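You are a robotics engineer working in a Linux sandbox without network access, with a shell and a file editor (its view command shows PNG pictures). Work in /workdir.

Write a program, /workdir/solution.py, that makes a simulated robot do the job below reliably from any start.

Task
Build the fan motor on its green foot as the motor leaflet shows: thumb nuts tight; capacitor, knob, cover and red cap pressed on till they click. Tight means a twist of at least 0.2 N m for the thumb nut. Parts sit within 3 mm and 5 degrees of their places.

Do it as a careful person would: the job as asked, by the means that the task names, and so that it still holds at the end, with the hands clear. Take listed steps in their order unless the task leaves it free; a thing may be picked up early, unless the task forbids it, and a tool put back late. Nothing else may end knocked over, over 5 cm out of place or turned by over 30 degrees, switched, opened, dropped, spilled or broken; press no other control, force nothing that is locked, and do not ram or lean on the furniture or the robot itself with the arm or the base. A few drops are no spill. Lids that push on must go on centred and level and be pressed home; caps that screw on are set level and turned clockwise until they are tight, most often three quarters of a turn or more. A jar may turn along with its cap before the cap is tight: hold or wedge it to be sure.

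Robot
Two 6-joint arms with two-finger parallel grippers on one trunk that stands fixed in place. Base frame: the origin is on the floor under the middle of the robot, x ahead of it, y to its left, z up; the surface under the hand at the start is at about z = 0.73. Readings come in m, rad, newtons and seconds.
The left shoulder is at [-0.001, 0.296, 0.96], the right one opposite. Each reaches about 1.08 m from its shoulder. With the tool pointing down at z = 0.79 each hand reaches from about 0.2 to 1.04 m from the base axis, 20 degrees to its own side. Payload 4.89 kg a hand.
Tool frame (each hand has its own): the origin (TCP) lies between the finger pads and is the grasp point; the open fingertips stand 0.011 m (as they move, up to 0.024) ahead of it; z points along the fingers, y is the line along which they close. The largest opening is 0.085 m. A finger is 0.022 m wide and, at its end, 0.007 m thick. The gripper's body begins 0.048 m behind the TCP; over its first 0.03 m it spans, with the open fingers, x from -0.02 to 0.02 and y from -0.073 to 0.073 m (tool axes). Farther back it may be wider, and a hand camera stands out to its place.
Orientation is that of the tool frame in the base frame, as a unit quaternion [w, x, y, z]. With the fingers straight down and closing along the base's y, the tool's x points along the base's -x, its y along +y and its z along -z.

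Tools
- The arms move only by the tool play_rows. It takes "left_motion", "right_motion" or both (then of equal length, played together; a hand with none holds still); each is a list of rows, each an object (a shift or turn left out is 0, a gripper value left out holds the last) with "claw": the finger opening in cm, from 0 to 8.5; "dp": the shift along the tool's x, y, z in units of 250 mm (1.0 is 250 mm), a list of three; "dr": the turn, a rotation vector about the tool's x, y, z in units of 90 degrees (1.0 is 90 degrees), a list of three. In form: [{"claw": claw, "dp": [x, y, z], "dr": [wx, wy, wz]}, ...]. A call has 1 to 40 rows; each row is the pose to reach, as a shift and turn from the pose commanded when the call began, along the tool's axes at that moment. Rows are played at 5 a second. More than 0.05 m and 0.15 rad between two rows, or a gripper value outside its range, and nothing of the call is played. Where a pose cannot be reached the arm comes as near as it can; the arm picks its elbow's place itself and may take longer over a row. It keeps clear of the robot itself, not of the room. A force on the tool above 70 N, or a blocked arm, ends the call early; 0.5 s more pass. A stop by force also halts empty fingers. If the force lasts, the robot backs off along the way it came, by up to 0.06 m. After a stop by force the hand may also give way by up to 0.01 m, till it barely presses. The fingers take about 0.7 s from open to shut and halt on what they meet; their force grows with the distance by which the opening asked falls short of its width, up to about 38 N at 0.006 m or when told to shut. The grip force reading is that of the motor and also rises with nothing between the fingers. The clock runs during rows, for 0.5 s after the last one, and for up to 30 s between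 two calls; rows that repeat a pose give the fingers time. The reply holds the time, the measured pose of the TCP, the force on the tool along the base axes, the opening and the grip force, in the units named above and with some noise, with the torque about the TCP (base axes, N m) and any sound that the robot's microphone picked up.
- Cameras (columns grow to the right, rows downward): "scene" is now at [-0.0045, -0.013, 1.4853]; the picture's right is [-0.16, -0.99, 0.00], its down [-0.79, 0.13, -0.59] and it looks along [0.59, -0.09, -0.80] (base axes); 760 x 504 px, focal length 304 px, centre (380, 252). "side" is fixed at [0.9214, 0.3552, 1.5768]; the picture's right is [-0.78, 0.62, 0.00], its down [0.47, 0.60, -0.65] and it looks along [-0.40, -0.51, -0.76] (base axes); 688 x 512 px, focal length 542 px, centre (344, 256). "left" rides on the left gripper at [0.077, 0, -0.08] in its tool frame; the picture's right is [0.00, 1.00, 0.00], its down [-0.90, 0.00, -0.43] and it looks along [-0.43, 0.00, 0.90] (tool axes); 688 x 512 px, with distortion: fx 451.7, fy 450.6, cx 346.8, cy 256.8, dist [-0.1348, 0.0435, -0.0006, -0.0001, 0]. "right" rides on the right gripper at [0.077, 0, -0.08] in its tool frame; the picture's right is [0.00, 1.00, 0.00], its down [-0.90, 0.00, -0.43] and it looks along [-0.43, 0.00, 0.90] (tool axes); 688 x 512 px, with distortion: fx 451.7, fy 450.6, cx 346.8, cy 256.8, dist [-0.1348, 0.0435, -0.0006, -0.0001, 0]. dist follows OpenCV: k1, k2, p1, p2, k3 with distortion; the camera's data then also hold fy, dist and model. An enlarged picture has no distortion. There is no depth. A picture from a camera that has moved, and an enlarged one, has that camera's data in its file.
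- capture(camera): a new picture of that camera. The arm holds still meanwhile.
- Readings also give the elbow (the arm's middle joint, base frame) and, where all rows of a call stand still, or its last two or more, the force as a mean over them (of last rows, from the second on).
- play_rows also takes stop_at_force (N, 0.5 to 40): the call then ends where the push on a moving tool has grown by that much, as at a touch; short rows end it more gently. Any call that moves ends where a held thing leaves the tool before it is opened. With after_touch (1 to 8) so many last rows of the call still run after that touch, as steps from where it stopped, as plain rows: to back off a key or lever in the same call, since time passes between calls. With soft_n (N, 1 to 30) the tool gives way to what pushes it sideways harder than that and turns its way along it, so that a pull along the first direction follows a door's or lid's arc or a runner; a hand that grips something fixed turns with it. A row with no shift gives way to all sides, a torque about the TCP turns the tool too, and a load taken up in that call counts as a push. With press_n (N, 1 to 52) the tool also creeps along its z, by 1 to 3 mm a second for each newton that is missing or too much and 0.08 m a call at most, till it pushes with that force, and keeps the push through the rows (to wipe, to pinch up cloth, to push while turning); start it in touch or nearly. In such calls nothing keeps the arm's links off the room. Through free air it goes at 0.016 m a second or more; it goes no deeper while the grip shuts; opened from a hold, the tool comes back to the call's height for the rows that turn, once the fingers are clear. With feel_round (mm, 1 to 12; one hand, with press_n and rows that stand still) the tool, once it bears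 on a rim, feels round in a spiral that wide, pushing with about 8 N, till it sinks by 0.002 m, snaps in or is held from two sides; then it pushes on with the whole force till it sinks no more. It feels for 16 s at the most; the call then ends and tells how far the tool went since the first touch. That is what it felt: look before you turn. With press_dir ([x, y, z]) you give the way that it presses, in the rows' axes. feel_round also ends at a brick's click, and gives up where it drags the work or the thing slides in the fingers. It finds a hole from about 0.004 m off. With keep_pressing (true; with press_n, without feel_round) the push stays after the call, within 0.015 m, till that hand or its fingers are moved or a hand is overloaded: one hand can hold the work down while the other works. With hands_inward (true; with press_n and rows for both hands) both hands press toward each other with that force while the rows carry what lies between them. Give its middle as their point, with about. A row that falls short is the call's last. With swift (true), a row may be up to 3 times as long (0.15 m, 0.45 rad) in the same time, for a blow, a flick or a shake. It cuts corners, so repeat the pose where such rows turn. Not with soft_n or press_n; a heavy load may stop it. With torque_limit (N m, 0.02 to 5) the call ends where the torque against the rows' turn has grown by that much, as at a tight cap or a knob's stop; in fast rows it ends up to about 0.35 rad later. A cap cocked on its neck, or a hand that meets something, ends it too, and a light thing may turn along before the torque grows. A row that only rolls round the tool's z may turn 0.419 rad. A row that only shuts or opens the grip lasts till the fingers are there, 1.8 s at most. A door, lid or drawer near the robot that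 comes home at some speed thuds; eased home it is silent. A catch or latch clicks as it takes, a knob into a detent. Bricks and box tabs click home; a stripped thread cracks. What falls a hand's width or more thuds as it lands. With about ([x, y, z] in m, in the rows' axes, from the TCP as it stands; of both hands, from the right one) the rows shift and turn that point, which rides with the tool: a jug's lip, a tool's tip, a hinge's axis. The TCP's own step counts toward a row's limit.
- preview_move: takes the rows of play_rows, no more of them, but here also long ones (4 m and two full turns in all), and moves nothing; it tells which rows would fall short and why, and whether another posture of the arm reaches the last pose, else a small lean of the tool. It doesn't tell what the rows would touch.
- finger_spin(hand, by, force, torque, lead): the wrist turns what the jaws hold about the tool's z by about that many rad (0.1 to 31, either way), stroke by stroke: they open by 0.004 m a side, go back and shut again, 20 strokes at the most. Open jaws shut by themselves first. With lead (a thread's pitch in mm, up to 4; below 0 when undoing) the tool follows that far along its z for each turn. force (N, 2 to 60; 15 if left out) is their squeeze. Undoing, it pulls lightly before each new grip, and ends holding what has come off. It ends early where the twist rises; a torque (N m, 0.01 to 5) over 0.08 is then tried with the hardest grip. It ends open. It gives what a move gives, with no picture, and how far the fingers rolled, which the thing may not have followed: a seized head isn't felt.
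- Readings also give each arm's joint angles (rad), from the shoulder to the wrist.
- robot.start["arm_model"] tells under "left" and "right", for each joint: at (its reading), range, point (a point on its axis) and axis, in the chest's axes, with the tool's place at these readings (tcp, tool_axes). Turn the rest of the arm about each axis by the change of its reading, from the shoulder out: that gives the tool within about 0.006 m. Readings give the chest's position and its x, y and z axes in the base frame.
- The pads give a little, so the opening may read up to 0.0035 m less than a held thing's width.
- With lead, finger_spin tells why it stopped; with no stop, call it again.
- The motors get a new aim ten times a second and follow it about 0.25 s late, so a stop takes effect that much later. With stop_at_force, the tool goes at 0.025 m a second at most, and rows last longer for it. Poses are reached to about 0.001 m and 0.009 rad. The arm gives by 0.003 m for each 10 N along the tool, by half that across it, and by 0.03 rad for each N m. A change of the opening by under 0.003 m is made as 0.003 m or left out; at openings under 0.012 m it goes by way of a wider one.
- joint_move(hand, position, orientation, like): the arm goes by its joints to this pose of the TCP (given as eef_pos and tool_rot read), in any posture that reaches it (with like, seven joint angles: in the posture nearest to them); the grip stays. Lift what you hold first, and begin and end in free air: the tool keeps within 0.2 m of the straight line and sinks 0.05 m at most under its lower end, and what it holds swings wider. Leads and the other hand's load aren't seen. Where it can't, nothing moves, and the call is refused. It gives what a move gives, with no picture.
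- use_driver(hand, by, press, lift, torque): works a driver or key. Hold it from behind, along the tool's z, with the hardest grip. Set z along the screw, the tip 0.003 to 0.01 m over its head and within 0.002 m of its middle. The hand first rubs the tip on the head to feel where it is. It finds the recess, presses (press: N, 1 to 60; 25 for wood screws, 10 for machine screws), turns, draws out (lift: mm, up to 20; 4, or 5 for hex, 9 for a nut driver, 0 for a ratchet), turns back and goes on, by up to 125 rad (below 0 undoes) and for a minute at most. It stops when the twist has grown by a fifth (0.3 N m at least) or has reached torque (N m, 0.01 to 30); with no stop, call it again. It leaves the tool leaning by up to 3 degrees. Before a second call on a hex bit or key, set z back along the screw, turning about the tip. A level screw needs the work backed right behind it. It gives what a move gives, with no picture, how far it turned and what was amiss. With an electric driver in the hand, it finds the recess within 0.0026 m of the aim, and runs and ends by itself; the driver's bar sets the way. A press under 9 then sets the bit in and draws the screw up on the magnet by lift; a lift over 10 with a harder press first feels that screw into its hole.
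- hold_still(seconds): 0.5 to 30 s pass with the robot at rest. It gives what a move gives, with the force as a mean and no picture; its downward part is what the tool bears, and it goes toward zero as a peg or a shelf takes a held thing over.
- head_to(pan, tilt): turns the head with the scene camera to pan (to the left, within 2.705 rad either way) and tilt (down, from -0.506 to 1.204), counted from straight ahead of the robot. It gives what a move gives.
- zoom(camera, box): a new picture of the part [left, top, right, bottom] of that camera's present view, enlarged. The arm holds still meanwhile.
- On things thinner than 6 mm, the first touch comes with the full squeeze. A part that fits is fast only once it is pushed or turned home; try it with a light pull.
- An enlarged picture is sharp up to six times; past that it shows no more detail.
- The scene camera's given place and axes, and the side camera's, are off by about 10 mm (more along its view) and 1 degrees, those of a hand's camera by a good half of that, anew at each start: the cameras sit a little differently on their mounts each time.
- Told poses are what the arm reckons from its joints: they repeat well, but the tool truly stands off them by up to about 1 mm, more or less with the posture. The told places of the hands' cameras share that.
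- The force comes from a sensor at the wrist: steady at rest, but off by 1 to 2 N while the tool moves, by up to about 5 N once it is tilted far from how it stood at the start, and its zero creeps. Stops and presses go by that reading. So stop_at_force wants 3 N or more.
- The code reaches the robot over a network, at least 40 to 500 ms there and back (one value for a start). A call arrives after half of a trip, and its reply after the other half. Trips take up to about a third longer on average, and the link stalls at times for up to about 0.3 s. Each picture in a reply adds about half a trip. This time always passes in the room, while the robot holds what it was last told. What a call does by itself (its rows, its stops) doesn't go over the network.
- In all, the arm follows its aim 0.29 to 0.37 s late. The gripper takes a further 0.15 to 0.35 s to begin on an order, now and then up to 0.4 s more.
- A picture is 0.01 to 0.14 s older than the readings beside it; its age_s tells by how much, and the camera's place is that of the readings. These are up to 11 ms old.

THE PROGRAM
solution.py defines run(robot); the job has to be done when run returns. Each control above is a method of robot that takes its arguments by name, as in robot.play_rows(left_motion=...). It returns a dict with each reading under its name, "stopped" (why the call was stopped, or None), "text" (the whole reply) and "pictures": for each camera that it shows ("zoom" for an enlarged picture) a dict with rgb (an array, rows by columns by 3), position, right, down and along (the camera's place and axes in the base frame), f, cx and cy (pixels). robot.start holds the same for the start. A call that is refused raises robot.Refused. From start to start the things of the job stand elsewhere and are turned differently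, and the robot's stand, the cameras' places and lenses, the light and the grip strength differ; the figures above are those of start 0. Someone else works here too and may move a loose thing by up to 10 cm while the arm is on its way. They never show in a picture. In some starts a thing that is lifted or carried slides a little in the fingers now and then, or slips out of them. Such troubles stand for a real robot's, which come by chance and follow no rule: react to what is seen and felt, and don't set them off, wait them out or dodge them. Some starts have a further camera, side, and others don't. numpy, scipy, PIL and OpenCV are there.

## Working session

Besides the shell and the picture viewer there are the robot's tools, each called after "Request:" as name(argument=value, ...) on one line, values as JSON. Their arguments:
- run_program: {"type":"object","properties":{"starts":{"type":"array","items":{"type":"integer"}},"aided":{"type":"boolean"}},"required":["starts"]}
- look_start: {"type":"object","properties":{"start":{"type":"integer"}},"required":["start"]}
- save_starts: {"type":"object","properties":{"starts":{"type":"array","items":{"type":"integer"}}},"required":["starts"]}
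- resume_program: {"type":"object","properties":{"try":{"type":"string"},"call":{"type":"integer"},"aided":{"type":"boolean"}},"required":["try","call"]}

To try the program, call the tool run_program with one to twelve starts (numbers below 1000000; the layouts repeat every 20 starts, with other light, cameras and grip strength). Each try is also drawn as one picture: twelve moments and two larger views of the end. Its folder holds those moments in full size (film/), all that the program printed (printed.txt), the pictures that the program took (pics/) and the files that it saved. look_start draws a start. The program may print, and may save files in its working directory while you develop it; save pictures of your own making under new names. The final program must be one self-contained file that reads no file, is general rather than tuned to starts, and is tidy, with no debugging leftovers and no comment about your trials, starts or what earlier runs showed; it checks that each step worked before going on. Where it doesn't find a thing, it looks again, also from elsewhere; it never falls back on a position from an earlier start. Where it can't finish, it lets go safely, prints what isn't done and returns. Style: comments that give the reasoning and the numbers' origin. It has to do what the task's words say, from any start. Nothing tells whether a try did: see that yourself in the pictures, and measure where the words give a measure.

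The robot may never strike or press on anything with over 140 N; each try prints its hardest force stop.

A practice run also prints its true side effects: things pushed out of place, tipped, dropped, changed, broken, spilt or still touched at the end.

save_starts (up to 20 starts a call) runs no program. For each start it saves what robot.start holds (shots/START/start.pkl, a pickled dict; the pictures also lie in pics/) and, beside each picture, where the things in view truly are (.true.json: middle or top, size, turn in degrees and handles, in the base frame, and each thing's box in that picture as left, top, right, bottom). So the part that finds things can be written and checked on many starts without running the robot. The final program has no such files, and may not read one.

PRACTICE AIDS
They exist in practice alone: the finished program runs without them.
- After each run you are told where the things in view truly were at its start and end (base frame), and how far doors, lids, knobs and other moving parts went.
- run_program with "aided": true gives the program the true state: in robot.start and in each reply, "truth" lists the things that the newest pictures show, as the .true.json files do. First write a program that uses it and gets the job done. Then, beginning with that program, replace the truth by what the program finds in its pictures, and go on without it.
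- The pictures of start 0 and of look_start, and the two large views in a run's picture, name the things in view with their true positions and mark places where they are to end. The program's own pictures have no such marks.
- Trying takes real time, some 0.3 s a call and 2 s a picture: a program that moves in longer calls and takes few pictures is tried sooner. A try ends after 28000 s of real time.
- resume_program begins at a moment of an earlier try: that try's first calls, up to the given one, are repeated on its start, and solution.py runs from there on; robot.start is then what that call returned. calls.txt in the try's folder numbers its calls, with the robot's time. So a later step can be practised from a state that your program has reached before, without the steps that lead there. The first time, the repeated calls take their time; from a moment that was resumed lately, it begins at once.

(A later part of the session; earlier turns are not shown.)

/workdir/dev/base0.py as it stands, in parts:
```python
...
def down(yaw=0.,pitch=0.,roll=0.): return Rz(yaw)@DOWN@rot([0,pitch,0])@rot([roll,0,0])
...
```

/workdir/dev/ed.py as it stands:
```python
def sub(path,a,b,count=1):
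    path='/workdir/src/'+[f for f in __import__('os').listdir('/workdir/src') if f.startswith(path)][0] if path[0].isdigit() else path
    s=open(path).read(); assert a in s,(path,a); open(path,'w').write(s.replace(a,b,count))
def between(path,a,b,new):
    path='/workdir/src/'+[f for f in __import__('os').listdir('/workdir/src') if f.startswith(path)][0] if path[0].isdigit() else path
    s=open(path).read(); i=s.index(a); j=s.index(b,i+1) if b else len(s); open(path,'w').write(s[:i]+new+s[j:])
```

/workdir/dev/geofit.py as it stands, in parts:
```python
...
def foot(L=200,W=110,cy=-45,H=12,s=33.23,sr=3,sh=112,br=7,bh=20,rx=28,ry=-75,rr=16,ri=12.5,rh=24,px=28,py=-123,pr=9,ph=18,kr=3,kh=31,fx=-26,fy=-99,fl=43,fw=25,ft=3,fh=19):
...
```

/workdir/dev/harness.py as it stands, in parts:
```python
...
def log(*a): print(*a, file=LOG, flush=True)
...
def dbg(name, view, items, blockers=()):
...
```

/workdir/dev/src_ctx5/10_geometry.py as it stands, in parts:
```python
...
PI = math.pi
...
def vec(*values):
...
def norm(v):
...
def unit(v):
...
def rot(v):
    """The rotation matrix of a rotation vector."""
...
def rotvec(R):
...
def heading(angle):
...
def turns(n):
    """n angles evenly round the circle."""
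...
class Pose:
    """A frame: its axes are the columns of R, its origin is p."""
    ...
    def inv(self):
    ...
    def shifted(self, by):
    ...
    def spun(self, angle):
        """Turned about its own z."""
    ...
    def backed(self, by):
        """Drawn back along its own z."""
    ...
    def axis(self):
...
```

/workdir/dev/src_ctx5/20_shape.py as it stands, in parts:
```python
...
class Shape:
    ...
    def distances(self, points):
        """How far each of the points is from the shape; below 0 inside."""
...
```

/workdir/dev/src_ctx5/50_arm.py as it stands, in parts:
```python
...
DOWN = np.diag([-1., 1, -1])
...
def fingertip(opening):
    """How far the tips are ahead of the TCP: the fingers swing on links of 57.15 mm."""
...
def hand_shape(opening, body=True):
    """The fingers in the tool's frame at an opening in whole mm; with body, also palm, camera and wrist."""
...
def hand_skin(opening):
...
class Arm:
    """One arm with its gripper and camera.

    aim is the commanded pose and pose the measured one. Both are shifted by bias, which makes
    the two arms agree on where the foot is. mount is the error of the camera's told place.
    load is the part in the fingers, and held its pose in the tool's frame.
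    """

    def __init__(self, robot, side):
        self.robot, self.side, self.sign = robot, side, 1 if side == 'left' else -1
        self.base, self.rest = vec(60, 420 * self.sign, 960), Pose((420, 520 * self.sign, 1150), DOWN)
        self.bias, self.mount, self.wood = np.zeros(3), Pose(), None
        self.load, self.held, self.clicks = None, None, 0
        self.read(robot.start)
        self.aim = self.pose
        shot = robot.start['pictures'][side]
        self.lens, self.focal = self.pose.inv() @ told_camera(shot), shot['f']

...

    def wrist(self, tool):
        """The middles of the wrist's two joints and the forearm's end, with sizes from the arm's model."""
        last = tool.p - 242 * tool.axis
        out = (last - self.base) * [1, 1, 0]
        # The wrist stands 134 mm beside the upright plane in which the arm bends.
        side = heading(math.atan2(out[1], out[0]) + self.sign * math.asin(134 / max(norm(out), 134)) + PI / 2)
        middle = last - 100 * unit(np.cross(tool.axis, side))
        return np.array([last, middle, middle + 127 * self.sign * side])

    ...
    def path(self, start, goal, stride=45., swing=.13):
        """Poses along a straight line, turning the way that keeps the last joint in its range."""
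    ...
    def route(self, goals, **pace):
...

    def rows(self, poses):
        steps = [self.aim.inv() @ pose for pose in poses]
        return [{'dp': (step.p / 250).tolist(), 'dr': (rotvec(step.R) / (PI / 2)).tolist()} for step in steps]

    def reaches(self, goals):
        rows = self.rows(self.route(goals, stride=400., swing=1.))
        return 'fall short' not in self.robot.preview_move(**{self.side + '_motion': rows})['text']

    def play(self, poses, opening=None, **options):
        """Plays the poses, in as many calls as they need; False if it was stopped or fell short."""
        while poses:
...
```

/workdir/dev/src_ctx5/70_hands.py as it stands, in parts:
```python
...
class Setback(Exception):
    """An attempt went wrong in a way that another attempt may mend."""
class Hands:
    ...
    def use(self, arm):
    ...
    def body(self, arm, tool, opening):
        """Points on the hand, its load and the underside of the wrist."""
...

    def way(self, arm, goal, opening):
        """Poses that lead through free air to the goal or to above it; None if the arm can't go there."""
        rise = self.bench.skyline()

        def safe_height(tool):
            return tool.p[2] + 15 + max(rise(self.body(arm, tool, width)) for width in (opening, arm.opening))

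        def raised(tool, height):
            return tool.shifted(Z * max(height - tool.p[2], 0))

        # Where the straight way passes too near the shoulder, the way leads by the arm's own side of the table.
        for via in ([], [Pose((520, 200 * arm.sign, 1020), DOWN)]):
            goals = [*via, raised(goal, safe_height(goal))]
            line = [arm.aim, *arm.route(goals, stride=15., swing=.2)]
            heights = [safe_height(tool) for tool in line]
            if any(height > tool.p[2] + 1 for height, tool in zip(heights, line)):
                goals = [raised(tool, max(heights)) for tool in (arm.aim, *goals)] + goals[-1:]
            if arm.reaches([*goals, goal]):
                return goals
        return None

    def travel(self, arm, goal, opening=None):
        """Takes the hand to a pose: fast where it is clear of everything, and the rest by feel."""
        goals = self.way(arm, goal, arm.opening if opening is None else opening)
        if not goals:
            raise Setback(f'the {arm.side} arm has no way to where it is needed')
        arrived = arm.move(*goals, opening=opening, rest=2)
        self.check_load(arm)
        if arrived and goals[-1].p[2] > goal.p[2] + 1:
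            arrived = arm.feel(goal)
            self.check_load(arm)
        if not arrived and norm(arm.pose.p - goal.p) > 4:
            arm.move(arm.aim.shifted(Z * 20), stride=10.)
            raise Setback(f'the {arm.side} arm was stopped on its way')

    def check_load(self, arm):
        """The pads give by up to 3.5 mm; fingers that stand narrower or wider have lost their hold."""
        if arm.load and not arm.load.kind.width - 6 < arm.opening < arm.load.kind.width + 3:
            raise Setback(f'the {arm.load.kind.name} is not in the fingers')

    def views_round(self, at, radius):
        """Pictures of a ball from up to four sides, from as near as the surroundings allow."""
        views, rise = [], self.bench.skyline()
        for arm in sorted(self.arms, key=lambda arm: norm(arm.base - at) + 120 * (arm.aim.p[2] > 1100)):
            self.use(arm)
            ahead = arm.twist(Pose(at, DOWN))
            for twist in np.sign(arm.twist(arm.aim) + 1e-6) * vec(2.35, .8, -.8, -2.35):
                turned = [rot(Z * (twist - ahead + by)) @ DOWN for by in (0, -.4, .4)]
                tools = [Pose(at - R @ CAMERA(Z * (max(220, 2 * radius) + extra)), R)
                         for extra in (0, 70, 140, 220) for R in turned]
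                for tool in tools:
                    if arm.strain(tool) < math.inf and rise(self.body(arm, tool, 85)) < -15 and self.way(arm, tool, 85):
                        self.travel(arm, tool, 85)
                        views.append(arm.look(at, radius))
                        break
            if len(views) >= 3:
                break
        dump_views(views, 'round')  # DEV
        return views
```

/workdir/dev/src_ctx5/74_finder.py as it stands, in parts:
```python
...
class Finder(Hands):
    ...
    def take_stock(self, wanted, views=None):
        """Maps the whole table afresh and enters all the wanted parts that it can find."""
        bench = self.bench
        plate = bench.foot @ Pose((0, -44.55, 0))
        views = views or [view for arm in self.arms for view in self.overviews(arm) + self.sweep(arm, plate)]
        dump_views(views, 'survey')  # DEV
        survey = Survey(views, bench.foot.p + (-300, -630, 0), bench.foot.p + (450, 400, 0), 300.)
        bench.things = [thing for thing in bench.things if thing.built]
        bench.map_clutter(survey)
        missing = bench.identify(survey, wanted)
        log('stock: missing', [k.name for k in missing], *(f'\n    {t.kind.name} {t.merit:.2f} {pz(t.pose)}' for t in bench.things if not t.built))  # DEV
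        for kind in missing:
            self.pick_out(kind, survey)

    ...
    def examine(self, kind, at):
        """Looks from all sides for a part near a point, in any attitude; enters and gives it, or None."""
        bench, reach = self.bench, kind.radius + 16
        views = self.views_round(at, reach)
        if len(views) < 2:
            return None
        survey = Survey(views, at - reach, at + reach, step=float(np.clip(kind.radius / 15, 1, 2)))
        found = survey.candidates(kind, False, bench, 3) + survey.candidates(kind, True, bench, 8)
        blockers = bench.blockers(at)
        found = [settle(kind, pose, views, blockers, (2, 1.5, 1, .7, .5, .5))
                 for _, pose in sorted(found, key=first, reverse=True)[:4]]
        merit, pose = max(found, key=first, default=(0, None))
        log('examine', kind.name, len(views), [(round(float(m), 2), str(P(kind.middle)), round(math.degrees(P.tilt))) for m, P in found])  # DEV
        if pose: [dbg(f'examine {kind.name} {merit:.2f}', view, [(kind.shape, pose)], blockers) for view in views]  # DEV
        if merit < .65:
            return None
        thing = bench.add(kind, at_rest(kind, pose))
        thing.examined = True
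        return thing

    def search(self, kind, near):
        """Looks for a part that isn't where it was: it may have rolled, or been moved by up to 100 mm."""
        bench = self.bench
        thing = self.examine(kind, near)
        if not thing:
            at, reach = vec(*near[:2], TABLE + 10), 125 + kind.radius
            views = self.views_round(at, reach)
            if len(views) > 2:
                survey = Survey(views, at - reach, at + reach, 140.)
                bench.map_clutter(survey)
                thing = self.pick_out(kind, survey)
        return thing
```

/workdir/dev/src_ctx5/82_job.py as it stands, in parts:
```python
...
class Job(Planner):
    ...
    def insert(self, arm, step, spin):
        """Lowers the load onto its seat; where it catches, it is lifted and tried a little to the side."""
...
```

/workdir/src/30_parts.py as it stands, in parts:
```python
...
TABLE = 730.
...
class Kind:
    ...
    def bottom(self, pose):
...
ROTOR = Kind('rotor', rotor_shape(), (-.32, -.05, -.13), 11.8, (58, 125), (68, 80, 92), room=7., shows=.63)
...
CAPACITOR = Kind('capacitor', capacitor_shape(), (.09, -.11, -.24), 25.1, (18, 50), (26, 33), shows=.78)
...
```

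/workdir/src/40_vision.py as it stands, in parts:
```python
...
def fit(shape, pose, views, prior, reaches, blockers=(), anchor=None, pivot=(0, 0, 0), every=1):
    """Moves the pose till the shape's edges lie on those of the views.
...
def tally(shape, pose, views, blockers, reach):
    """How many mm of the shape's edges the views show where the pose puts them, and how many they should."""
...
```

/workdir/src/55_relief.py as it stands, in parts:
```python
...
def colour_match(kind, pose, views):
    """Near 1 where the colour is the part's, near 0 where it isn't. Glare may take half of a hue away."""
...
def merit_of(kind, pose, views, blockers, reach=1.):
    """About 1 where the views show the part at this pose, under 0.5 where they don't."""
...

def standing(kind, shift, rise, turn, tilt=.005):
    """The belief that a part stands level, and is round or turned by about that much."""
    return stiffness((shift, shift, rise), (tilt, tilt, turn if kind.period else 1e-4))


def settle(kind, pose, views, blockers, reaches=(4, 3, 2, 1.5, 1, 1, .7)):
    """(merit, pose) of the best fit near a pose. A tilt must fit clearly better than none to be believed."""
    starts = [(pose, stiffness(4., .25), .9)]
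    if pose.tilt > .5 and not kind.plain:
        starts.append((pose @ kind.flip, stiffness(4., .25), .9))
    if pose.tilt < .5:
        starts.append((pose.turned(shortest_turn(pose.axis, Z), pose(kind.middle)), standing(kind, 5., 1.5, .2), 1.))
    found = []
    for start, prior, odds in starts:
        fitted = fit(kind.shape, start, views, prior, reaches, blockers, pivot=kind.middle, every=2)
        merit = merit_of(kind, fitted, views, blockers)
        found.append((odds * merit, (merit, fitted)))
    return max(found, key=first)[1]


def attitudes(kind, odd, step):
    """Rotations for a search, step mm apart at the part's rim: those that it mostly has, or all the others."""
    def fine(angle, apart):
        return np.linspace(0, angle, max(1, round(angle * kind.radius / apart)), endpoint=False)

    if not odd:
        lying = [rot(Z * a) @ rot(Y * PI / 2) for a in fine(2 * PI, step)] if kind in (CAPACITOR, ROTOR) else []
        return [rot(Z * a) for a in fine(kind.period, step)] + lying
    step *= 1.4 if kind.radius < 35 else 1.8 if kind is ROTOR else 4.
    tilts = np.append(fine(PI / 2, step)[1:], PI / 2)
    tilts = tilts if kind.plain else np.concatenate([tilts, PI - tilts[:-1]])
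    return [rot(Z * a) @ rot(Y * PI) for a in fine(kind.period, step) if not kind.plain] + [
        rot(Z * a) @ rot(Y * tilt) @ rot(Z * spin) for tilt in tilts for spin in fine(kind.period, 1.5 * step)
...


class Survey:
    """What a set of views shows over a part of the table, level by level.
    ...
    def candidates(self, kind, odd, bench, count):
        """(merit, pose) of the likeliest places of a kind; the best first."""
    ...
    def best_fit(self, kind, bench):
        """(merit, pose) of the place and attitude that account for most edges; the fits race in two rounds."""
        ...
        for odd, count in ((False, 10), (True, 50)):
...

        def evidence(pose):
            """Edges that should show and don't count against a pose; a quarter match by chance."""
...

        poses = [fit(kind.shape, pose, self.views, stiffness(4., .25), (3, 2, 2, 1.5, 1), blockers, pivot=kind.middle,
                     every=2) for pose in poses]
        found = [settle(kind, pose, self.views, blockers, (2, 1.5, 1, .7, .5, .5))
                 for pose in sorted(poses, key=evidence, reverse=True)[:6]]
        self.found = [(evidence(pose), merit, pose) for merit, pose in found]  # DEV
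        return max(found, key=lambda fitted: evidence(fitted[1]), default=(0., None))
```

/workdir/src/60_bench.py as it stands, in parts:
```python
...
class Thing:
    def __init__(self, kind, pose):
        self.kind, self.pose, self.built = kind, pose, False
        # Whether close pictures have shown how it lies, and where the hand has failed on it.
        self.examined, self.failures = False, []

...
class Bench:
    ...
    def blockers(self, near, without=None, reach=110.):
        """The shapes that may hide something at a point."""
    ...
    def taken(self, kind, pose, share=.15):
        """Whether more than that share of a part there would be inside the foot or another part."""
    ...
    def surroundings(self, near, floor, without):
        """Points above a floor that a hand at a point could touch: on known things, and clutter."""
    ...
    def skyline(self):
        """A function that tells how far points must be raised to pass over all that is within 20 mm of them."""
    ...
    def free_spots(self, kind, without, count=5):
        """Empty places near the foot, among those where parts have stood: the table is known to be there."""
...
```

```bash
sleep 120; cat /tmp/b.txt; awk '{print $1,$2,$3,$4,$5,$6,$7,$8,$9,$10}' /tmp/a.txt | paste - - | cut -c1-170; ps aux | grep t20 | head -3; grep -c "^examine" /workdir/runs/020_start*/log.txt
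```

```text
20.1 2 thumb nut 0.50 [ 616.9 -141.9  758.6] 88 low 16.2 4s 23/0.50/88 7/0.32/80 4/0.21/96 1/0.14/88 -5/0.02/0 -37/0.21/89
20.1 3 thumb nut 0.09 [ 236.9 -282.9  754. ] 91 low 11.5 2s -8/0.09/91 -28/0.27/50 -28/0.29/66 -45/0.19/122 -1005/0.05/87 -1031/0.19/69
20.1 4 thumb nut 0.27 [525.6 188.  753.4] 111 low 9.4 6s -23/0.27/111 -26/0.23/108 -30/0.24/68 -31/0.25/71 -31/0.18/78 -39/0.20/101
20.1 5 thumb nut 1.02 [340.2 -79.9 744. ] 89 low 1.6 5s 144/1.02/89 92/0.78/89 9/0.45/58 8/0.44/119 4/0.44/66 3/0.43/118
20.1 6 thumb nut 0.32 [462.4 205.8 769.9] 75 low 27.5 9s -16/0.32/75 -24/0.29/108 -27/0.29/75 -28/0.28/104 -29/0.28/65 -34/0.24/69
20.1 7 thumb nut 0.33 [644.1   3.6 756.1] 113 low 12.0 7s 8/0.33/113 1/0.21/92 1/0.17/111 -5/0.11/95 -6/0.27/67 -10/0.28/112
20.6 4 thumb nut 0.94 [580.3  39.4 758.7] 13 low 20.4 5s 105/0.94/13 103/0.94/11 103/0.93/12 103/0.95/11 102/0.93/11 81/0.80/169
20.6 5 thumb nut 0.90 [580.5  39.5 759.1] 10 low 21.0 8s 99/0.90/10 96/0.88/11 96/0.90/11 91/0.86/12 90/0.86/11 78/0.77/170
20.6 7 thumb nut 0.93 [580.2  39.5 759.2] 11 low 21.0 6s 107/0.93/11 105/0.94/11 105/0.93/11 102/0.91/10 87/0.80/170 81/0.79/170
20.6 11 thumb nut 1.15 [580.6  39.2 758.3] 13 low 19.9 6s 135/1.15/13 135/1.15/13 134/1.15/13 134/1.15/13 134/1.14/13 105/0.94/167
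20.6 15 thumb nut 0.36 [627.7 191.4 743.3] 111 low -0.8 10s -8/0.36/111 -21/0.32/69 -24/0.25/67 -33/0.27/64 -36/0.18/113 -40/0.23/94
20.6 16 thumb nut 0.14 [ 450.1 -494.9  751.6] 37 low 11.8 3s 5/0.14/37 4/0.18/120 -0/0.40/108 -6/0.20/142 -12/0.26/77 -15/0.16/139
20.6 18 thumb nut 1.16 [580.6  39.1 758.1] 13 low 19.7 8s 136/1.16/13 135/1.14/13 134/1.14/13 134/1.15/13 105/0.95/167 104/0.95/167
20.6 19 thumb nut 0.20 [531.1 -60.7 740.1] 83 low -2.4 5s -14/0.20/83 -16/0.08/63 -22/0.25/108 -982/0.43/79 -983/0.46/100 -998/0.16/120
20.6 22 thumb nut 0.53 [ 488.7 -500.2  745. ] 91 low 2.5 3s 28/0.53/91 1/0.37/71 1/0.42/63 -1/0.42/79 -9/0.38/117 -12/0.34/120
20.6 25 thumb nut 1.12 [580.7  39.3 758. ] 12 low 19.7 5s 126/1.12/12 125/1.12/12 124/1.11/11 123/1.10/11 121/1.11/11 97/0.93/169
20.6 32 thumb nut 1.17 [580.4  39.  758.3] 12 low 20.0 9s 137/1.17/12 137/1.16/12 136/1.15/12 135/1.16/12 134/1.14/12 113/0.97/168
20.7 2 bearing 1.05 [ 591.5 -188. 744.1] 38 low	20.7 3 knob 0.23 [ 726.5 -155.9 756. ] 62
20.7 4 knob 0.90 [ 357.2 -389.7 742.1] 83 low	20.7 5 knob 0.38 [429.8 188.2 757.3] 79 low 13.9
20.7 6 knob 0.38 [431. 183.9 760.5] 119 low 17.2	20.7 7 knob 0.24 [ 724.1 -165.6 755.3] 68 low
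20.7 8 knob 0.37 [375.6 70.5 749.4] 109 low 6.0	20.7 9 bearing 1.10 [329.3 10.3 735.3] 0 low 0.2
20.7 10 rotor 1.09 [339.2 159.6 793.6] 0 low 1.0	20.7 11 sleeve 0.37 [ 632.6 -302.4 742. ] 76
20.7 13 sleeve 1.18 [ 667.7 -379.3 735.2] 0 low	20.7 15 knob 0.85 [ 357.4 -389.8 741.4] 84 low
20.7 16 knob 0.23 [ 720.3 -306.7 748.8] 92 low	20.7 17 knob 0.19 [ 719.1 -307.6 742.5] 87 low
20.7 18 knob 0.26 [ 723.7 -162.6 749.3] 113 low	20.7 19 knob 0.06 [ 732.6 -642.9 744.6] 75 low
20.7 20 knob 0.15 [ 730.6 -121.1 762.1] 72 low	20.7 22 knob 0.22 [ 724.8 -165.1 753.4] 67 low
20.7 23 knob 0.87 [ 357.2 -389.6 742.4] 84 low	20.7 24 knob 0.31 [ 724.2 -162.5 745.9] 104 low
20.7 25 knob 0.23 [ 720.5 -311.3 750.1] 92 low	20.7 26 knob 0.25 [ 718.6 -307.8 743.3] 88 low
20.7 27 knob 0.06 [ 738.8 -644. 743.1] 67 low	20.7 29 knob 0.87 [ 357.3 -390. 741.4] 84 low
20.7 30 knob 0.23 [ 726.4 -155.9 756.2] 62 low	20.7 31 knob 0.09 [ 720.1 -311.2 748.6] 92 low
20.7 32 knob 0.21 [ 719.3 -305.7 747.2] 108 low	20.7 33 knob 0.88 [ 356.9 -389.7 742.1] 83 low
20.7 34 knob 0.07 [ 732.6 -642. 745.4] 76 low	20.7 36 knob 0.86 [ 357.3 -389.9 741.8] 85 low
20.7 37 knob 0.25 [ 726.4 -156. 756.1] 62 low	20.7 38 knob 0.16 [ 725.1 -322.5 765.9] 85 low
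20.7 39 knob 0.07 [ 717.3 -347.9 745.3] 106 low	20.7 40 knob 0.10 [ 731.9 -642.7 744.2] 82 low
20.7 41 knob 0.24 [ 720.8 -159.9 747.6] 85 low	20.7 43 knob 0.29 [ 712.7 -150.6 750.1] 84 low
20.7 44 knob 0.88 [ 357. -389.6 742.6] 83 low	20.7 45 knob 0.07 [ 717.3 -347.7 744.8] 75 low
20.7 46 knob 0.12 [ 717.2 -315.1 749.4] 70 low	20.7 47 knob 0.06 [ 732.8 -643.5 743.4] 75 low
20.7 48 knob 0.04 [ 720.3 -308.8 751.3] 90 low	20.7 50 knob 0.86 [ 357. -389.5 742.6] 83 low
20.7 51 knob 0.10 [ 721.1 -312.5 746. ] 90	20.7 52 knob 0.05 [ 721. -309.6 754.6] 57 low
20.7 53 knob 0.06 [ 739.1 -643.8 743.5] 65 low	20.7 54 knob 0.16 [ 716.7 -108. 742.6] 99 low
20.7 56 knob 0.26 [ 723.3 -162.8 741.5] 87 low	20.7 57 knob 0.88 [ 357.1 -389.9 741.6] 84 low
20.7 58 knob 0.23 [ 726.4 -155.8 755.8] 62 low	20.7 59 knob 0.07 [ 731.7 -643.3 744.7] 83 low
20.7 60 knob 0.12 [ 721. -313. 746.5] 90 low	20.7 61 knob 0.39 [ 736.2 -125.1 765.5] 91 low
20.7 63 knob 0.84 [ 356.8 -389.5 742.8] 82 low	20.7 64 knob 0.12 [ 721.1 -312.7 746.2] 91 low
20.7 65 knob 0.12 [ 748.1 -636.4 758.7] 55 low	20.7 66 knob 0.26 [ 713. -152.3 747.4] 83 low
20.7 67 knob 0.22 [ 724. -160.6 758.4] 101 low	20.7 69 knob 0.23 [ 722.3 -152.9 745.2] 78 low
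20.7 70 knob 0.87 [ 357.3 -389.8 741.8] 84 low	20.7 71 knob 0.18 [ 716.9 -110.7 741.7] 100 low
20.7 72 knob 0.11 [ 737.6 -640.4 746. ] 92	20.7 73 knob 0.09 [ 719.8 -309.5 764. ] 64
20.7 74 knob 0.23 [ 723. -157.4 754.4] 80 low	20.7 76 knob 0.89 [ 357. -389.7 741.9] 83 low
20.7 77 knob 0.25 [ 726.2 -160.7 755.9] 117 low	20.7 78 knob 0.08 [ 713.1 -341.2 742.7] 69 low
20.7 79 knob 0.05 [ 733.8 -642.9 742.6] 66 low	20.7 80 knob 0.37 [ 738.9 -119.6 756.5] 102 low
20.7 81 knob 0.01 [ 722.2 -315. 765. ] 88	20.7 83 knob 0.27 [ 723.1 -163. 741.3] 86 low
20.7 84 knob 0.87 [ 357.2 -389.9 741.4] 84 low	20.7 85 knob 0.21 [ 726.5 -156. 756. ] 62
20.7 86 knob 0.11 [ 720.9 -313.2 746.3] 90 low	20.7 87 knob 0.08 [ 717. -348. 744.8] 71 low
20.7 88 knob 0.06 [ 730. -644.2 741.4] 77 low	20.7 90 knob 0.85 [ 356.8 -389.7 742.6] 82 low
20.7 91 knob 0.13 [ 721. -314.3 746.1] 91 low	20.7 92 knob 0.07 [ 729.4 -643.5 744.1] 100 low
20.7 93 knob 0.24 [ 724.3 -165.6 755. ] 70	20.7 94 knob 0.19 [ 720.1 -305.6 748.4] 91 low
20.7 95 knob 0.24 [ 723.1 -153.4 743.7] 84 low	20.7 97 knob 0.27 [ 723. -162.9 742. ] 86
20.7 98 knob 0.88 [ 357. -389.9 741.7] 84 low	20.7 99 knob 0.06 [ 732.9 -643.2 743. ] 73
20.7 100 knob 0.11 [ 720.6 -312.8 747. ] 92	20.7 101 knob 0.12 [ 722.1 -334.8 750.3] 57 low
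20.7 102 knob 0.22 [ 725.5 -166. 752.9] 60 low	20.7 104 knob 0.86 [ 356.8 -389.7 742.2] 83 low
20.7 105 knob 0.30 [ 723.1 -154. 747. ] 101	20.7 106 knob 0.07 [ 739.1 -643.9 742.8] 67 low
20.7 107 knob 0.09 [ 720.1 -311.3 748.5] 92 low	20.7 108 knob 0.34 [ 740.7 -120.8 767.9] 56 low
20.7 109 knob 0.23 [ 725.4 -156.6 762. ] 74	20.7 111 knob 0.85 [ 357.1 -389.8 742. ] 85
20.7 112 knob 0.12 [ 721.1 -312.2 746.2] 91 low	20.7 113 knob 0.40 [ 740.1 -121.1 766.5] 66 low
20.7 114 knob 0.05 [ 739.2 -643.4 745.3] 64 low	20.7 115 knob 0.21 [ 725.1 -166.2 752.5] 65 low
20.7 116 knob 0.20 [ 718.3 -305.7 747.2] 76 low	20.7 118 knob 0.87 [ 357. -390. 741.8] 84 low
20.7 119 knob 0.06 [ 723.2 -311.7 751.8] 114 low	20.7 120 knob 0.06 [ 733.8 -643.7 741.9] 64 low
20.7 121 knob 0.35 [ 740.9 -120.6 767.8] 59 low	20.7 122 knob 0.26 [ 727.6 -158.2 757.4] 105 low
20.7 124 knob 0.27 [ 722.7 -162. 742.9] 84 low	20.7 125 knob 0.84 [ 356.8 -389.4 742.8] 82 low
20.7 126 knob 0.06 [ 739. -643.6 744.1] 65 low	20.7 127 knob 0.05 [ 723.2 -311.4 752.2] 114 low
20.7 128 knob 0.24 [ 723.7 -162.6 745.7] 106 low	20.7 129 knob 0.27 [ 741.3 -120.7 764.9] 62 low
20.7 131 knob 0.28 [ 722.4 -161.5 743.5] 83 low	20.7 132 knob 0.88 [ 357.2 -389.7 741.9] 83 low
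20.7 133 knob 0.19 [ 728. -154.7 754.5] 115 low	20.7 134 knob 0.06 [ 723.3 -311.7 751.8] 113 low
20.7 135 knob 0.25 [ 709.6 -306.9 742.4] 75 low	20.7 136 knob 0.07 [ 738.8 -644.1 743.1] 66 low
20.7 138 knob 0.87 [ 357.2 -389.8 741.9] 85 low	20.7 139 knob 0.07 [ 739. -644. 743.5] 66 low
20.7 140 knob 0.15 [ 711.4 -310.6 770.5] 99 low	20.7 141 knob 0.06 [ 719.3 -342.7 744.4] 52 low
20.7 142 knob 0.24 [ 728.3 -157.7 757.7] 75 low	20.7 144 knob 0.85 [ 357.6 -389.8 742.4] 87 low
20.7 145 knob 0.08 [ 733.8 -644.1 742.3] 65 low	20.7 146 knob 0.11 [ 720.5 -312.1 746.5] 92 low
20.7 147 knob 0.20 [ 709.5 -154.3 767.7] 71 low	20.7 148 knob 0.36 [ 735.3 -119.8 762.8] 93 low
20.7 149 knob 0.22 [ 727.6 -157.3 760.2] 75 low	20.7 151 knob 0.85 [ 357.2 -389.8 741.6] 84 low
20.7 152 knob 0.26 [ 723. -162.5 747.6] 73 low	20.7 153 knob 0.08 [ 725.6 -312.1 743.6] 71 low
20.7 154 knob 0.35 [ 740.3 -120.5 769.1] 59 low	20.7 155 knob 0.05 [ 738.7 -643.1 746.1] 64 low
20.7 156 knob 0.      	
agent    16239  0.0  0.0   4320  2548 ?        S    08:14   0:00 grep t20
/workdir/runs/020_start1/log.txt:6
/workdir/runs/020_start12/log.txt:4
/workdir/runs/020_start13/log.txt:15
/workdir/runs/020_start2/log.txt:7
/workdir/runs/020_start6/log.txt:143
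/workdir/runs/020_start7/log.txt:151
/workdir/runs/020_start8/log.txt:1
/workdir/runs/020_start9/log.txt:17
```

```bash
cd /workdir; pkill -f t20.py; cp -r src /tmp/src_snap; (python dev/t20.py 20.9 20.8 20.2 20.12 20.13 2>&1 | cut -c1-150 > /tmp/a.txt &) ; sleep 3; python - <<'E'
import sys;sys.path.insert(0,'dev')
from ed import *
# ---------------- arm
between('50','    def rows(self','    def reaches','''    def rows(self, poses):
        rows, last = [], vec(0, 0, 0)
        for step in (self.aim.inv() @ pose for pose in poses):
            # Past half a turn, a turn goes on the way that it was going.
            turn = rotvec(step.R)
            last = min((turn, turn - 2 * PI * unit(turn)), key=lambda either: norm(either - last))
            rows.append({'dp': (step.p / 250).tolist(), 'dr': (last / (PI / 2)).tolist()})
        return rows

''')
sub('50','''        rows = self.rows(self.route(goals, stride=400., swing=1.))
''','''        rows = self.rows(self.route(goals[:-2:1 + len(goals) // 20] + goals[-2:], stride=400., swing=1.))
''')
sub('50','''    load is the part in the fingers, and held its pose in the tool's frame.
''','''    load is the part in the fingers, hold the way it was taken, and held its pose in the tool's frame.
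''')
sub('50','self.load, self.held, self.clicks = None, None, 0','self.load, self.hold, self.held, self.clicks = None, None, None, 0')
sub('50','''    def wrist(self, tool):''','''    def has_load(self):
        """The pads give by up to 3.5 mm; fingers that stand narrower or wider have lost their hold."""
        return self.hold.width - 6 < self.opening < self.hold.width + 3

    def wrist(self, tool):''')
# ---------------- hands
between('70','    def way(self','    def travel','''    def way(self, arm, goal, opening):
        """Poses that lead through free air to the goal or to above it; None if the arm can't go there."""
        rise = self.bench.skyline()
        # Where the straight way passes too near the shoulder, the way leads by the arm's own side of the table.
        for goals in ([goal], [Pose((520, 200 * arm.sign, 1020), DOWN), goal]):
            line = [arm.aim, *arm.route(goals, stride=32.)]
            own = vec(*(tool.p[2] for tool in line))
            safe = own + 15 + [max(rise(self.body(arm, tool, width)) for width in {opening, arm.opening})
                               for tool in line]
            if np.any(safe > own + 1):
                # The hand climbs and sinks at about 45 degrees, and doesn't dip between two obstacles.
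                index = np.arange(len(line))
                heights = np.max(safe - 30 * abs(index[:, None] - index), 1)
                heights = np.minimum(np.maximum.accumulate(heights), np.maximum.accumulate(heights[::-1])[::-1])
                goals = [tool.shifted(Z * max(lift, 0)) for tool, lift in zip(line, heights - own)]
                # The repeated pose keeps the lagging arm from cutting the first corner.
                goals = [goals[0], *goals, goal.shifted(Z * max(safe[-1] - own[-1], 0))]
            if arm.reaches([*goals, goal]):
                return goals
        return None

''')
between('70','    def check_load','    def views_round','''    def check_load(self, arm):
        if arm.load and not arm.has_load():
            raise Setback(f'the {arm.load.kind.name} is not in the fingers')

''')
# ---------------- evidence
sub('55','''def standing(kind''','''def evidence(kind, pose, views, blockers):
    """Weighs poses of a part against each other: missing edges count against one, as a quarter match by chance."""
    shown, length = tally(kind.shape, pose, views, blockers, .8)
    return shown - .25 * length


def standing(kind''')
between('55','    found = []\n    for start, prior, odds in starts','def attitudes','''    found = []
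    for start, prior, odds in starts:
        fitted = fit(kind.shape, start, views, prior, reaches, blockers, pivot=kind.middle, every=2)
        found.append((odds * evidence(kind, fitted, views, blockers), fitted))
    pose = max(found, key=first)[1]
    return merit_of(kind, pose, views, blockers), pose


''')
between('55','        def evidence(pose)','        poses = [fit','''        def weight(pose):
            if kind.bottom(pose) < TABLE - 2.5 or bench.taken(kind, pose):
                return -math.inf
            return evidence(kind, pose, self.views, blockers) * colour_match(kind, pose, self.views)

''')
sub('55','key=evidence','key=weight')
between('55','        self.found =',None,'''        self.found = [(weight(pose), merit, pose) for merit, pose in found]  # DEV
        return max((fitted for fitted in found if weight(fitted[1]) > 0), key=lambda fitted: weight(fitted[1]),
                   default=(0., None))
''')
sub('60','''        # Whether close pictures have shown how it lies, and where the hand has failed on it.
        self.examined, self.failures = False, []''','''        # Whether close pictures have shown how it lies, the tool's orientations that have failed on it,
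        # and the tool's poses at which something was in the fingers' way.
        self.examined, self.failures, self.snags = False, [], []''')
# ---------------- finder
sub('74',"bench.foot.p + (450, 400, 0), 300.)","bench.foot.p + (450, 400, 70), TABLE + 300)")
between('74','        found = survey.candidates(kind, False, bench, 3)','        if merit < .65','''        merit, pose = survey.best_fit(kind, bench)
        log('examine', kind.name, len(views), at, [(round(float(max(e, -99))), round(float(m), 2), str(P(kind.middle)), round(math.degrees(P.tilt))) for e, m, P in sorted(survey.found, key=first, reverse=True)[:3]])  # DEV
        if pose: [dbg(f'examine {kind.name} {merit:.2f}', view, [(kind.shape, pose)], bench.blockers(at)) for view in views]  # DEV
''')
sub('74','''                survey = Survey(views, at - reach, at + reach, 140.)''','''                survey = Survey(views, at - reach, at + reach)''')
E
cat > src/78_planner.py <<'E'
# ---------------------------------------------------------------------------------------------
# Choosing how to take a part
# ---------------------------------------------------------------------------------------------

class Hold:
    """The tool's pose on a part that is turned about its axis by spin; the fingers open to wide and shut on width."""

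    def __init__(self, pose, spin, width, wide, cost):
        self.pose, self.spin, self.width, self.wide, self.cost = pose, spin, width, wide, cost


def firm_holds(kind, leans):
    """Holds with the fingers shutting along the part's y and leaning from its axis."""
    holds, (low, high) = [], kind.band
    for lean in {sign * lean for lean in leans for sign in (1, -1)}:
        R, sin, cos = DOWN @ rot(Y * lean), abs(math.sin(lean)), abs(math.cos(lean))
        inset, heights = 0., kind.tips
        if lean:
            # The part's axis crosses the pads as deep as leaves their corners 1.5 mm clear when it lies flat.
            inset = float(np.clip((kind.girth - 1.5 - 11 * cos) / sin, 2, 11))
            heights = [tip + min(inset / cos, 11 / sin) for tip in sorted({max(tip, 6) for tip in kind.tips})]
            if abs(lean) > 1.05:
                heights = [min(low + 11, (low + high) / 2)]
            if abs(lean) > 2.1:
                heights = [high - 2 - min(inset / cos, 11 / sin)]
        for rank, height in enumerate(heights):
            pose = Pose(Z * height - R @ Z * (fingertip(kind.width) - inset), R)
            holds += [Hold(pose, spin, kind.width, kind.wide, abs(lean) + .15 * rank) for spin in kind.sides]
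    return holds


def makeshift_holds(kind, pose):
    """Holds that only get a part out of a tight place: shallow, off its middle, or across its other sides."""
    holds, (low, high), size = [], kind.band, np.ptp(kind.skin, axis=0)
    pinches = [(Z * z, heading(side + PI / 2), kind.width)
               for side in kind.sides for z in (low + 2.5, (low + high) / 2, high - 2.5)]
    if kind.radius < 35:
        axes = (X, Z) if kind.period else (Z,)
        pinches += [(kind.middle, sign * axis, size @ axis) for axis in axes for sign in (1, -1)]
    for centre, across, width in pinches:
        y = pose.R @ across
        if abs(y[2]) > .6:
            continue
        z = unit(y * y[2] - Z)
        for lean, depth, aside in itertools.product((0, .35, -.35, .7, -.7), (8, 5, 2.5), (0, 7, -7)):
            R = rot(y * lean) @ np.column_stack([np.cross(y, z), y, z])
            tool = Pose(pose(centre) + R @ vec(aside, 0, depth - fingertip(width)), R)
            cost = 4 / depth + abs(aside) / 14 + .03 * norm(centre - kind.middle)
            holds.append(Hold(pose.inv() @ tool, 0., width, min(width + 8, width + kind.wide - kind.width), cost))
    return holds


def hand_gaps(tool, opening, cloud):
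    """How far from the hand those points are that are near it."""
    local = tool.inv()(cloud)
    near = (abs(local[:, 0] - 20) < 90) & (abs(local[:, 1]) < 85) & (local[:, 2] < 40)
    return np.append(hand_shape(round(opening)).distances(local[near]), 99)


def lowest(tool, opening):
    return tool(hand_skin(round(opening)))[:, 2].min()


def cheapest(options, *stages):
    """The option with the least sum of costs, or None. Later stages are worked out only where they matter.

    A stage gives an option's next cost, or a list of (cost, option) that it branches into.
    """
    order = itertools.count()
    queue = [(0., 0, next(order), option) for option in options]
    while queue:
        total, done, _, option = heapq.heappop(queue)
        if done == len(stages):
            return option
        result = stages[done](option)
        for cost, branch in result if isinstance(result, list) else [(result, option)]:
            if cost < math.inf:
                heapq.heappush(queue, (total + cost, done + 1, next(order), branch))
    return None


class Stance:
    """The hand on a part where it is taken up (own is then the part's skin) or set down.

    frame is the part's, turned about its axis to suit the fingers.
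    """

    def __init__(self, frame, hold, surroundings, own=None):
        self.frame, self.hold, self.own, (self.known, self.clutter) = frame, hold, own, surroundings
        self.tool = frame @ hold.pose
        self.tilt = math.acos(np.clip(-self.tool.axis[2], -1, 1))
        self.strains = {}

    def strain(self, arm):
        if arm not in self.strains:
            self.strains[arm] = arm.strain(self.tool) + 1.2 * self.tilt ** 2 if self.tilt < 1.1 else math.inf
        return self.strains[arm]

    @functools.cached_property
    def crowding(self):
        """0 where the hand has 8 mm of room, infinite where it would touch something."""
        tool, width, taking = self.tool, self.hold.width, self.own is not None
        wide = self.hold.wide if taking else min(self.hold.wide, width + 6)
        floor = self.own[:, 2].min() if taking and abs(self.frame.axis[2]) > .999 else TABLE
        if lowest(tool, width) < floor + .7 or (taking and hand_gaps(tool, wide, self.own).min() < .3):
            return math.inf
        gap, hits = 8., 0.
        for back, opening in [(0, wide), (0, width)] + [(20, wide), (45, wide)] * (taking and self.tilt > .1):
            gap = min(gap, hand_gaps(tool.backed(back), opening, self.known).min())
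            # The clutter is known to 2 mm only and has stray points, so it counts by how much of it is in the way.
            hits = max(hits, np.clip(.4 - hand_gaps(tool.backed(back), opening, self.clutter) / 10, 0, 1).sum())
            if gap < .5 or hits > 60:
                return math.inf
        return 2 / gap - .25 + .08 * hits

    def wrist_cost(self, arm):
        joints, cloud = arm.wrist(self.tool), np.vstack([self.known, self.clutter])
        hits = sum(np.sum(np.linalg.norm(cloud - joint, axis=1) < 75) for joint in joints)
        return 0. if hits < 8 and joints[:, 2].min() > TABLE + 75 else math.inf


Plan = collections.namedtuple('Plan', 'arm take put')


class Planner(Finder):
    def plan(self, thing, holds, targets, then=lambda frame: True, ask=True):
        """The best way to carry a part to a target; None if there is none.

        targets gives, for a turn of the fingers about the part, the frames that it may be set
        down in, each with a cost. then tells if such a frame will do. ask: ask the robot about reach.
        """
        bench, kind, own, refused = self.bench, thing.kind, thing.pose(thing.kind.skin), []
        level = abs(thing.pose.axis[2]) > .999 or abs(thing.pose.axis[2]) < .001
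        # The board under a part is not in the fingers' way.
        here = bench.surroundings(thing.middle, own[:, 2].min() + 4 if level else TABLE, thing)
        there = functools.cache(lambda *at: bench.surroundings(vec(*at), TABLE, thing))
        puts = {}

        def take_cost(plan):
            """Fingers that shut uphill would tip a round part; and what failed once may fail again."""
            arm, tool, hold = plan.arm, plan.take.tool, plan.take.hold
            if any(abs(snag.R[:, 1] @ tool.R[:, 1]) > .85 and lowest(tool, hold.wide) < lowest(snag, kind.wide) + 1
                   for snag in thing.snags):
                return math.inf
            return (hold.cost + plan.take.strain(arm) + .1 * (norm(arm.aim.p - arm.rest.p) < 30) + 4 * tool.R[2, 1] ** 2
                    + sum(2 / (1 + (norm(tool.R - R) / .5) ** 4) for R in thing.failures))

        def branch(plan):
            found, hold = [], plan.take.hold
            for frame, cost in targets(hold.spin):
                if (frame, hold.pose) not in puts:
                    puts[frame, hold.pose] = Stance(frame, hold, there(*np.round(frame(kind.middle), -1)))
                put = puts[frame, hold.pose]
                found.append((cost + put.strain(plan.arm), plan._replace(put=put)))
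            return found

        def reach_cost(arm, stance):
            """What is near a pose that the robot has refused is taken as refused, too."""
            marks = np.vstack([arm.wrist(stance.tool), 40 * stance.tool.R[:, 0]])
            if any(abs(marks - other).max() < 30 for other in refused):
                return math.inf
            self.use(arm)
            if self.way(arm, stance.tool, stance.hold.wide):
                return 0.
            refused.append(marks)
            return math.inf

        takes = [Stance(thing.pose.spun(hold.spin), hold, here, own) for hold in holds]
        return cheapest(
            [Plan(arm, take, None) for take in takes for arm in self.arms],
            take_cost,
            lambda plan: plan.take.crowding,
            lambda plan: plan.take.wrist_cost(plan.arm),
            branch,
            lambda plan: plan.put.crowding,
            lambda plan: plan.put.wrist_cost(plan.arm),
            lambda plan: 0. if then(plan.put.frame) else math.inf,
            lambda plan: ask and (reach_cost(plan.arm, plan.take) or reach_cost(plan.arm, plan.put)))

    def plan_building(self, thing, step, ask=True):
        """A way to carry a part straight to its seat."""
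        kind, seat = thing.kind, self.bench.foot @ step.seat
        long = kind in (ROTOR, CAPACITOR)
        # How a short part lies in the fingers is known well enough only if it was taken up level.
        if thing.pose.tilt > .05 and not long:
            return None
        any_turn = [(seat.spun(by), 0.) for by in turns(24)]

        @functools.cache
        def targets(spin):
            if not kind.period:
                return any_turn
            return [(seat.spun(spin + by), 0.) for by in turns(round(2 * PI / kind.period))]

        return self.plan(thing, firm_holds(kind, (0, .3, .62, .8, .98) if long else (0,)), targets, ask=ask)

    def resting_places(self, thing, attitudes):
        """Frames on free spots of the table, in these attitudes and turned any way, each with a cost."""
        kind, cloud, frames = thing.kind, self.bench.cloud(thing), []
        for rank, spot in enumerate(self.bench.free_spots(kind, thing)):
            near = cloud[np.linalg.norm(cloud - spot, axis=1) < 2 * kind.radius + 20]
            for R in (rot(Z * yaw) @ attitude for yaw in turns(12) for attitude in attitudes):
                frame = Pose(spot - R @ kind.middle, R)
                frame = frame.shifted(Z * (TABLE - kind.bottom(frame)))
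                if np.all(kind.shape.distances(frame.inv()(near)) > 8):
                    frames.append((frame, .15 * rank))
        return frames

    def plan_staging(self, thing, step=None):
        """A way to set a part down on a free spot, such that it can be built in from there."""
        kind = thing.kind
        # A long part is laid flat. What is upside down is turned over in two goes.
        halfway = thing.pose.tilt > 2.1 and kind not in (ROTOR, CAPACITOR)
        flat = halfway or kind is CAPACITOR or (kind is ROTOR and thing.pose.tilt > .05)
        frames = self.resting_places(thing, [rot(Y * PI / 2), rot(Y * PI / 2) @ rot(Z * PI)] if flat else [np.eye(3)])

        @functools.cache
        def will_do(frame):
            if not step or halfway:
                return True
            before, thing.pose = (thing.pose, thing.snags), frame
            thing.snags = []
            found = self.plan_building(thing, step, ask=False)
            thing.pose, thing.snags = before
            return found is not None

        holds = firm_holds(kind, (0, .3, .62, .8, .98, 1.25, PI / 2, 1.9, 2.36))
        return self.plan(thing, holds, lambda _: frames, will_do)

    def plan_freeing(self, thing):
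        """A way to get a part out into the open: level if it only leans, else as it lies."""
        frames = self.resting_places(thing, [np.eye(3) if thing.pose.tilt < .7 else thing.pose.R])
        return self.plan(thing, makeshift_holds(thing.kind, thing.pose), lambda _: frames)
E
sed -i '1i import collections' src/10_geometry.py; cat /tmp/a.txt | cut -c1-140
```

```text
(no output)
```

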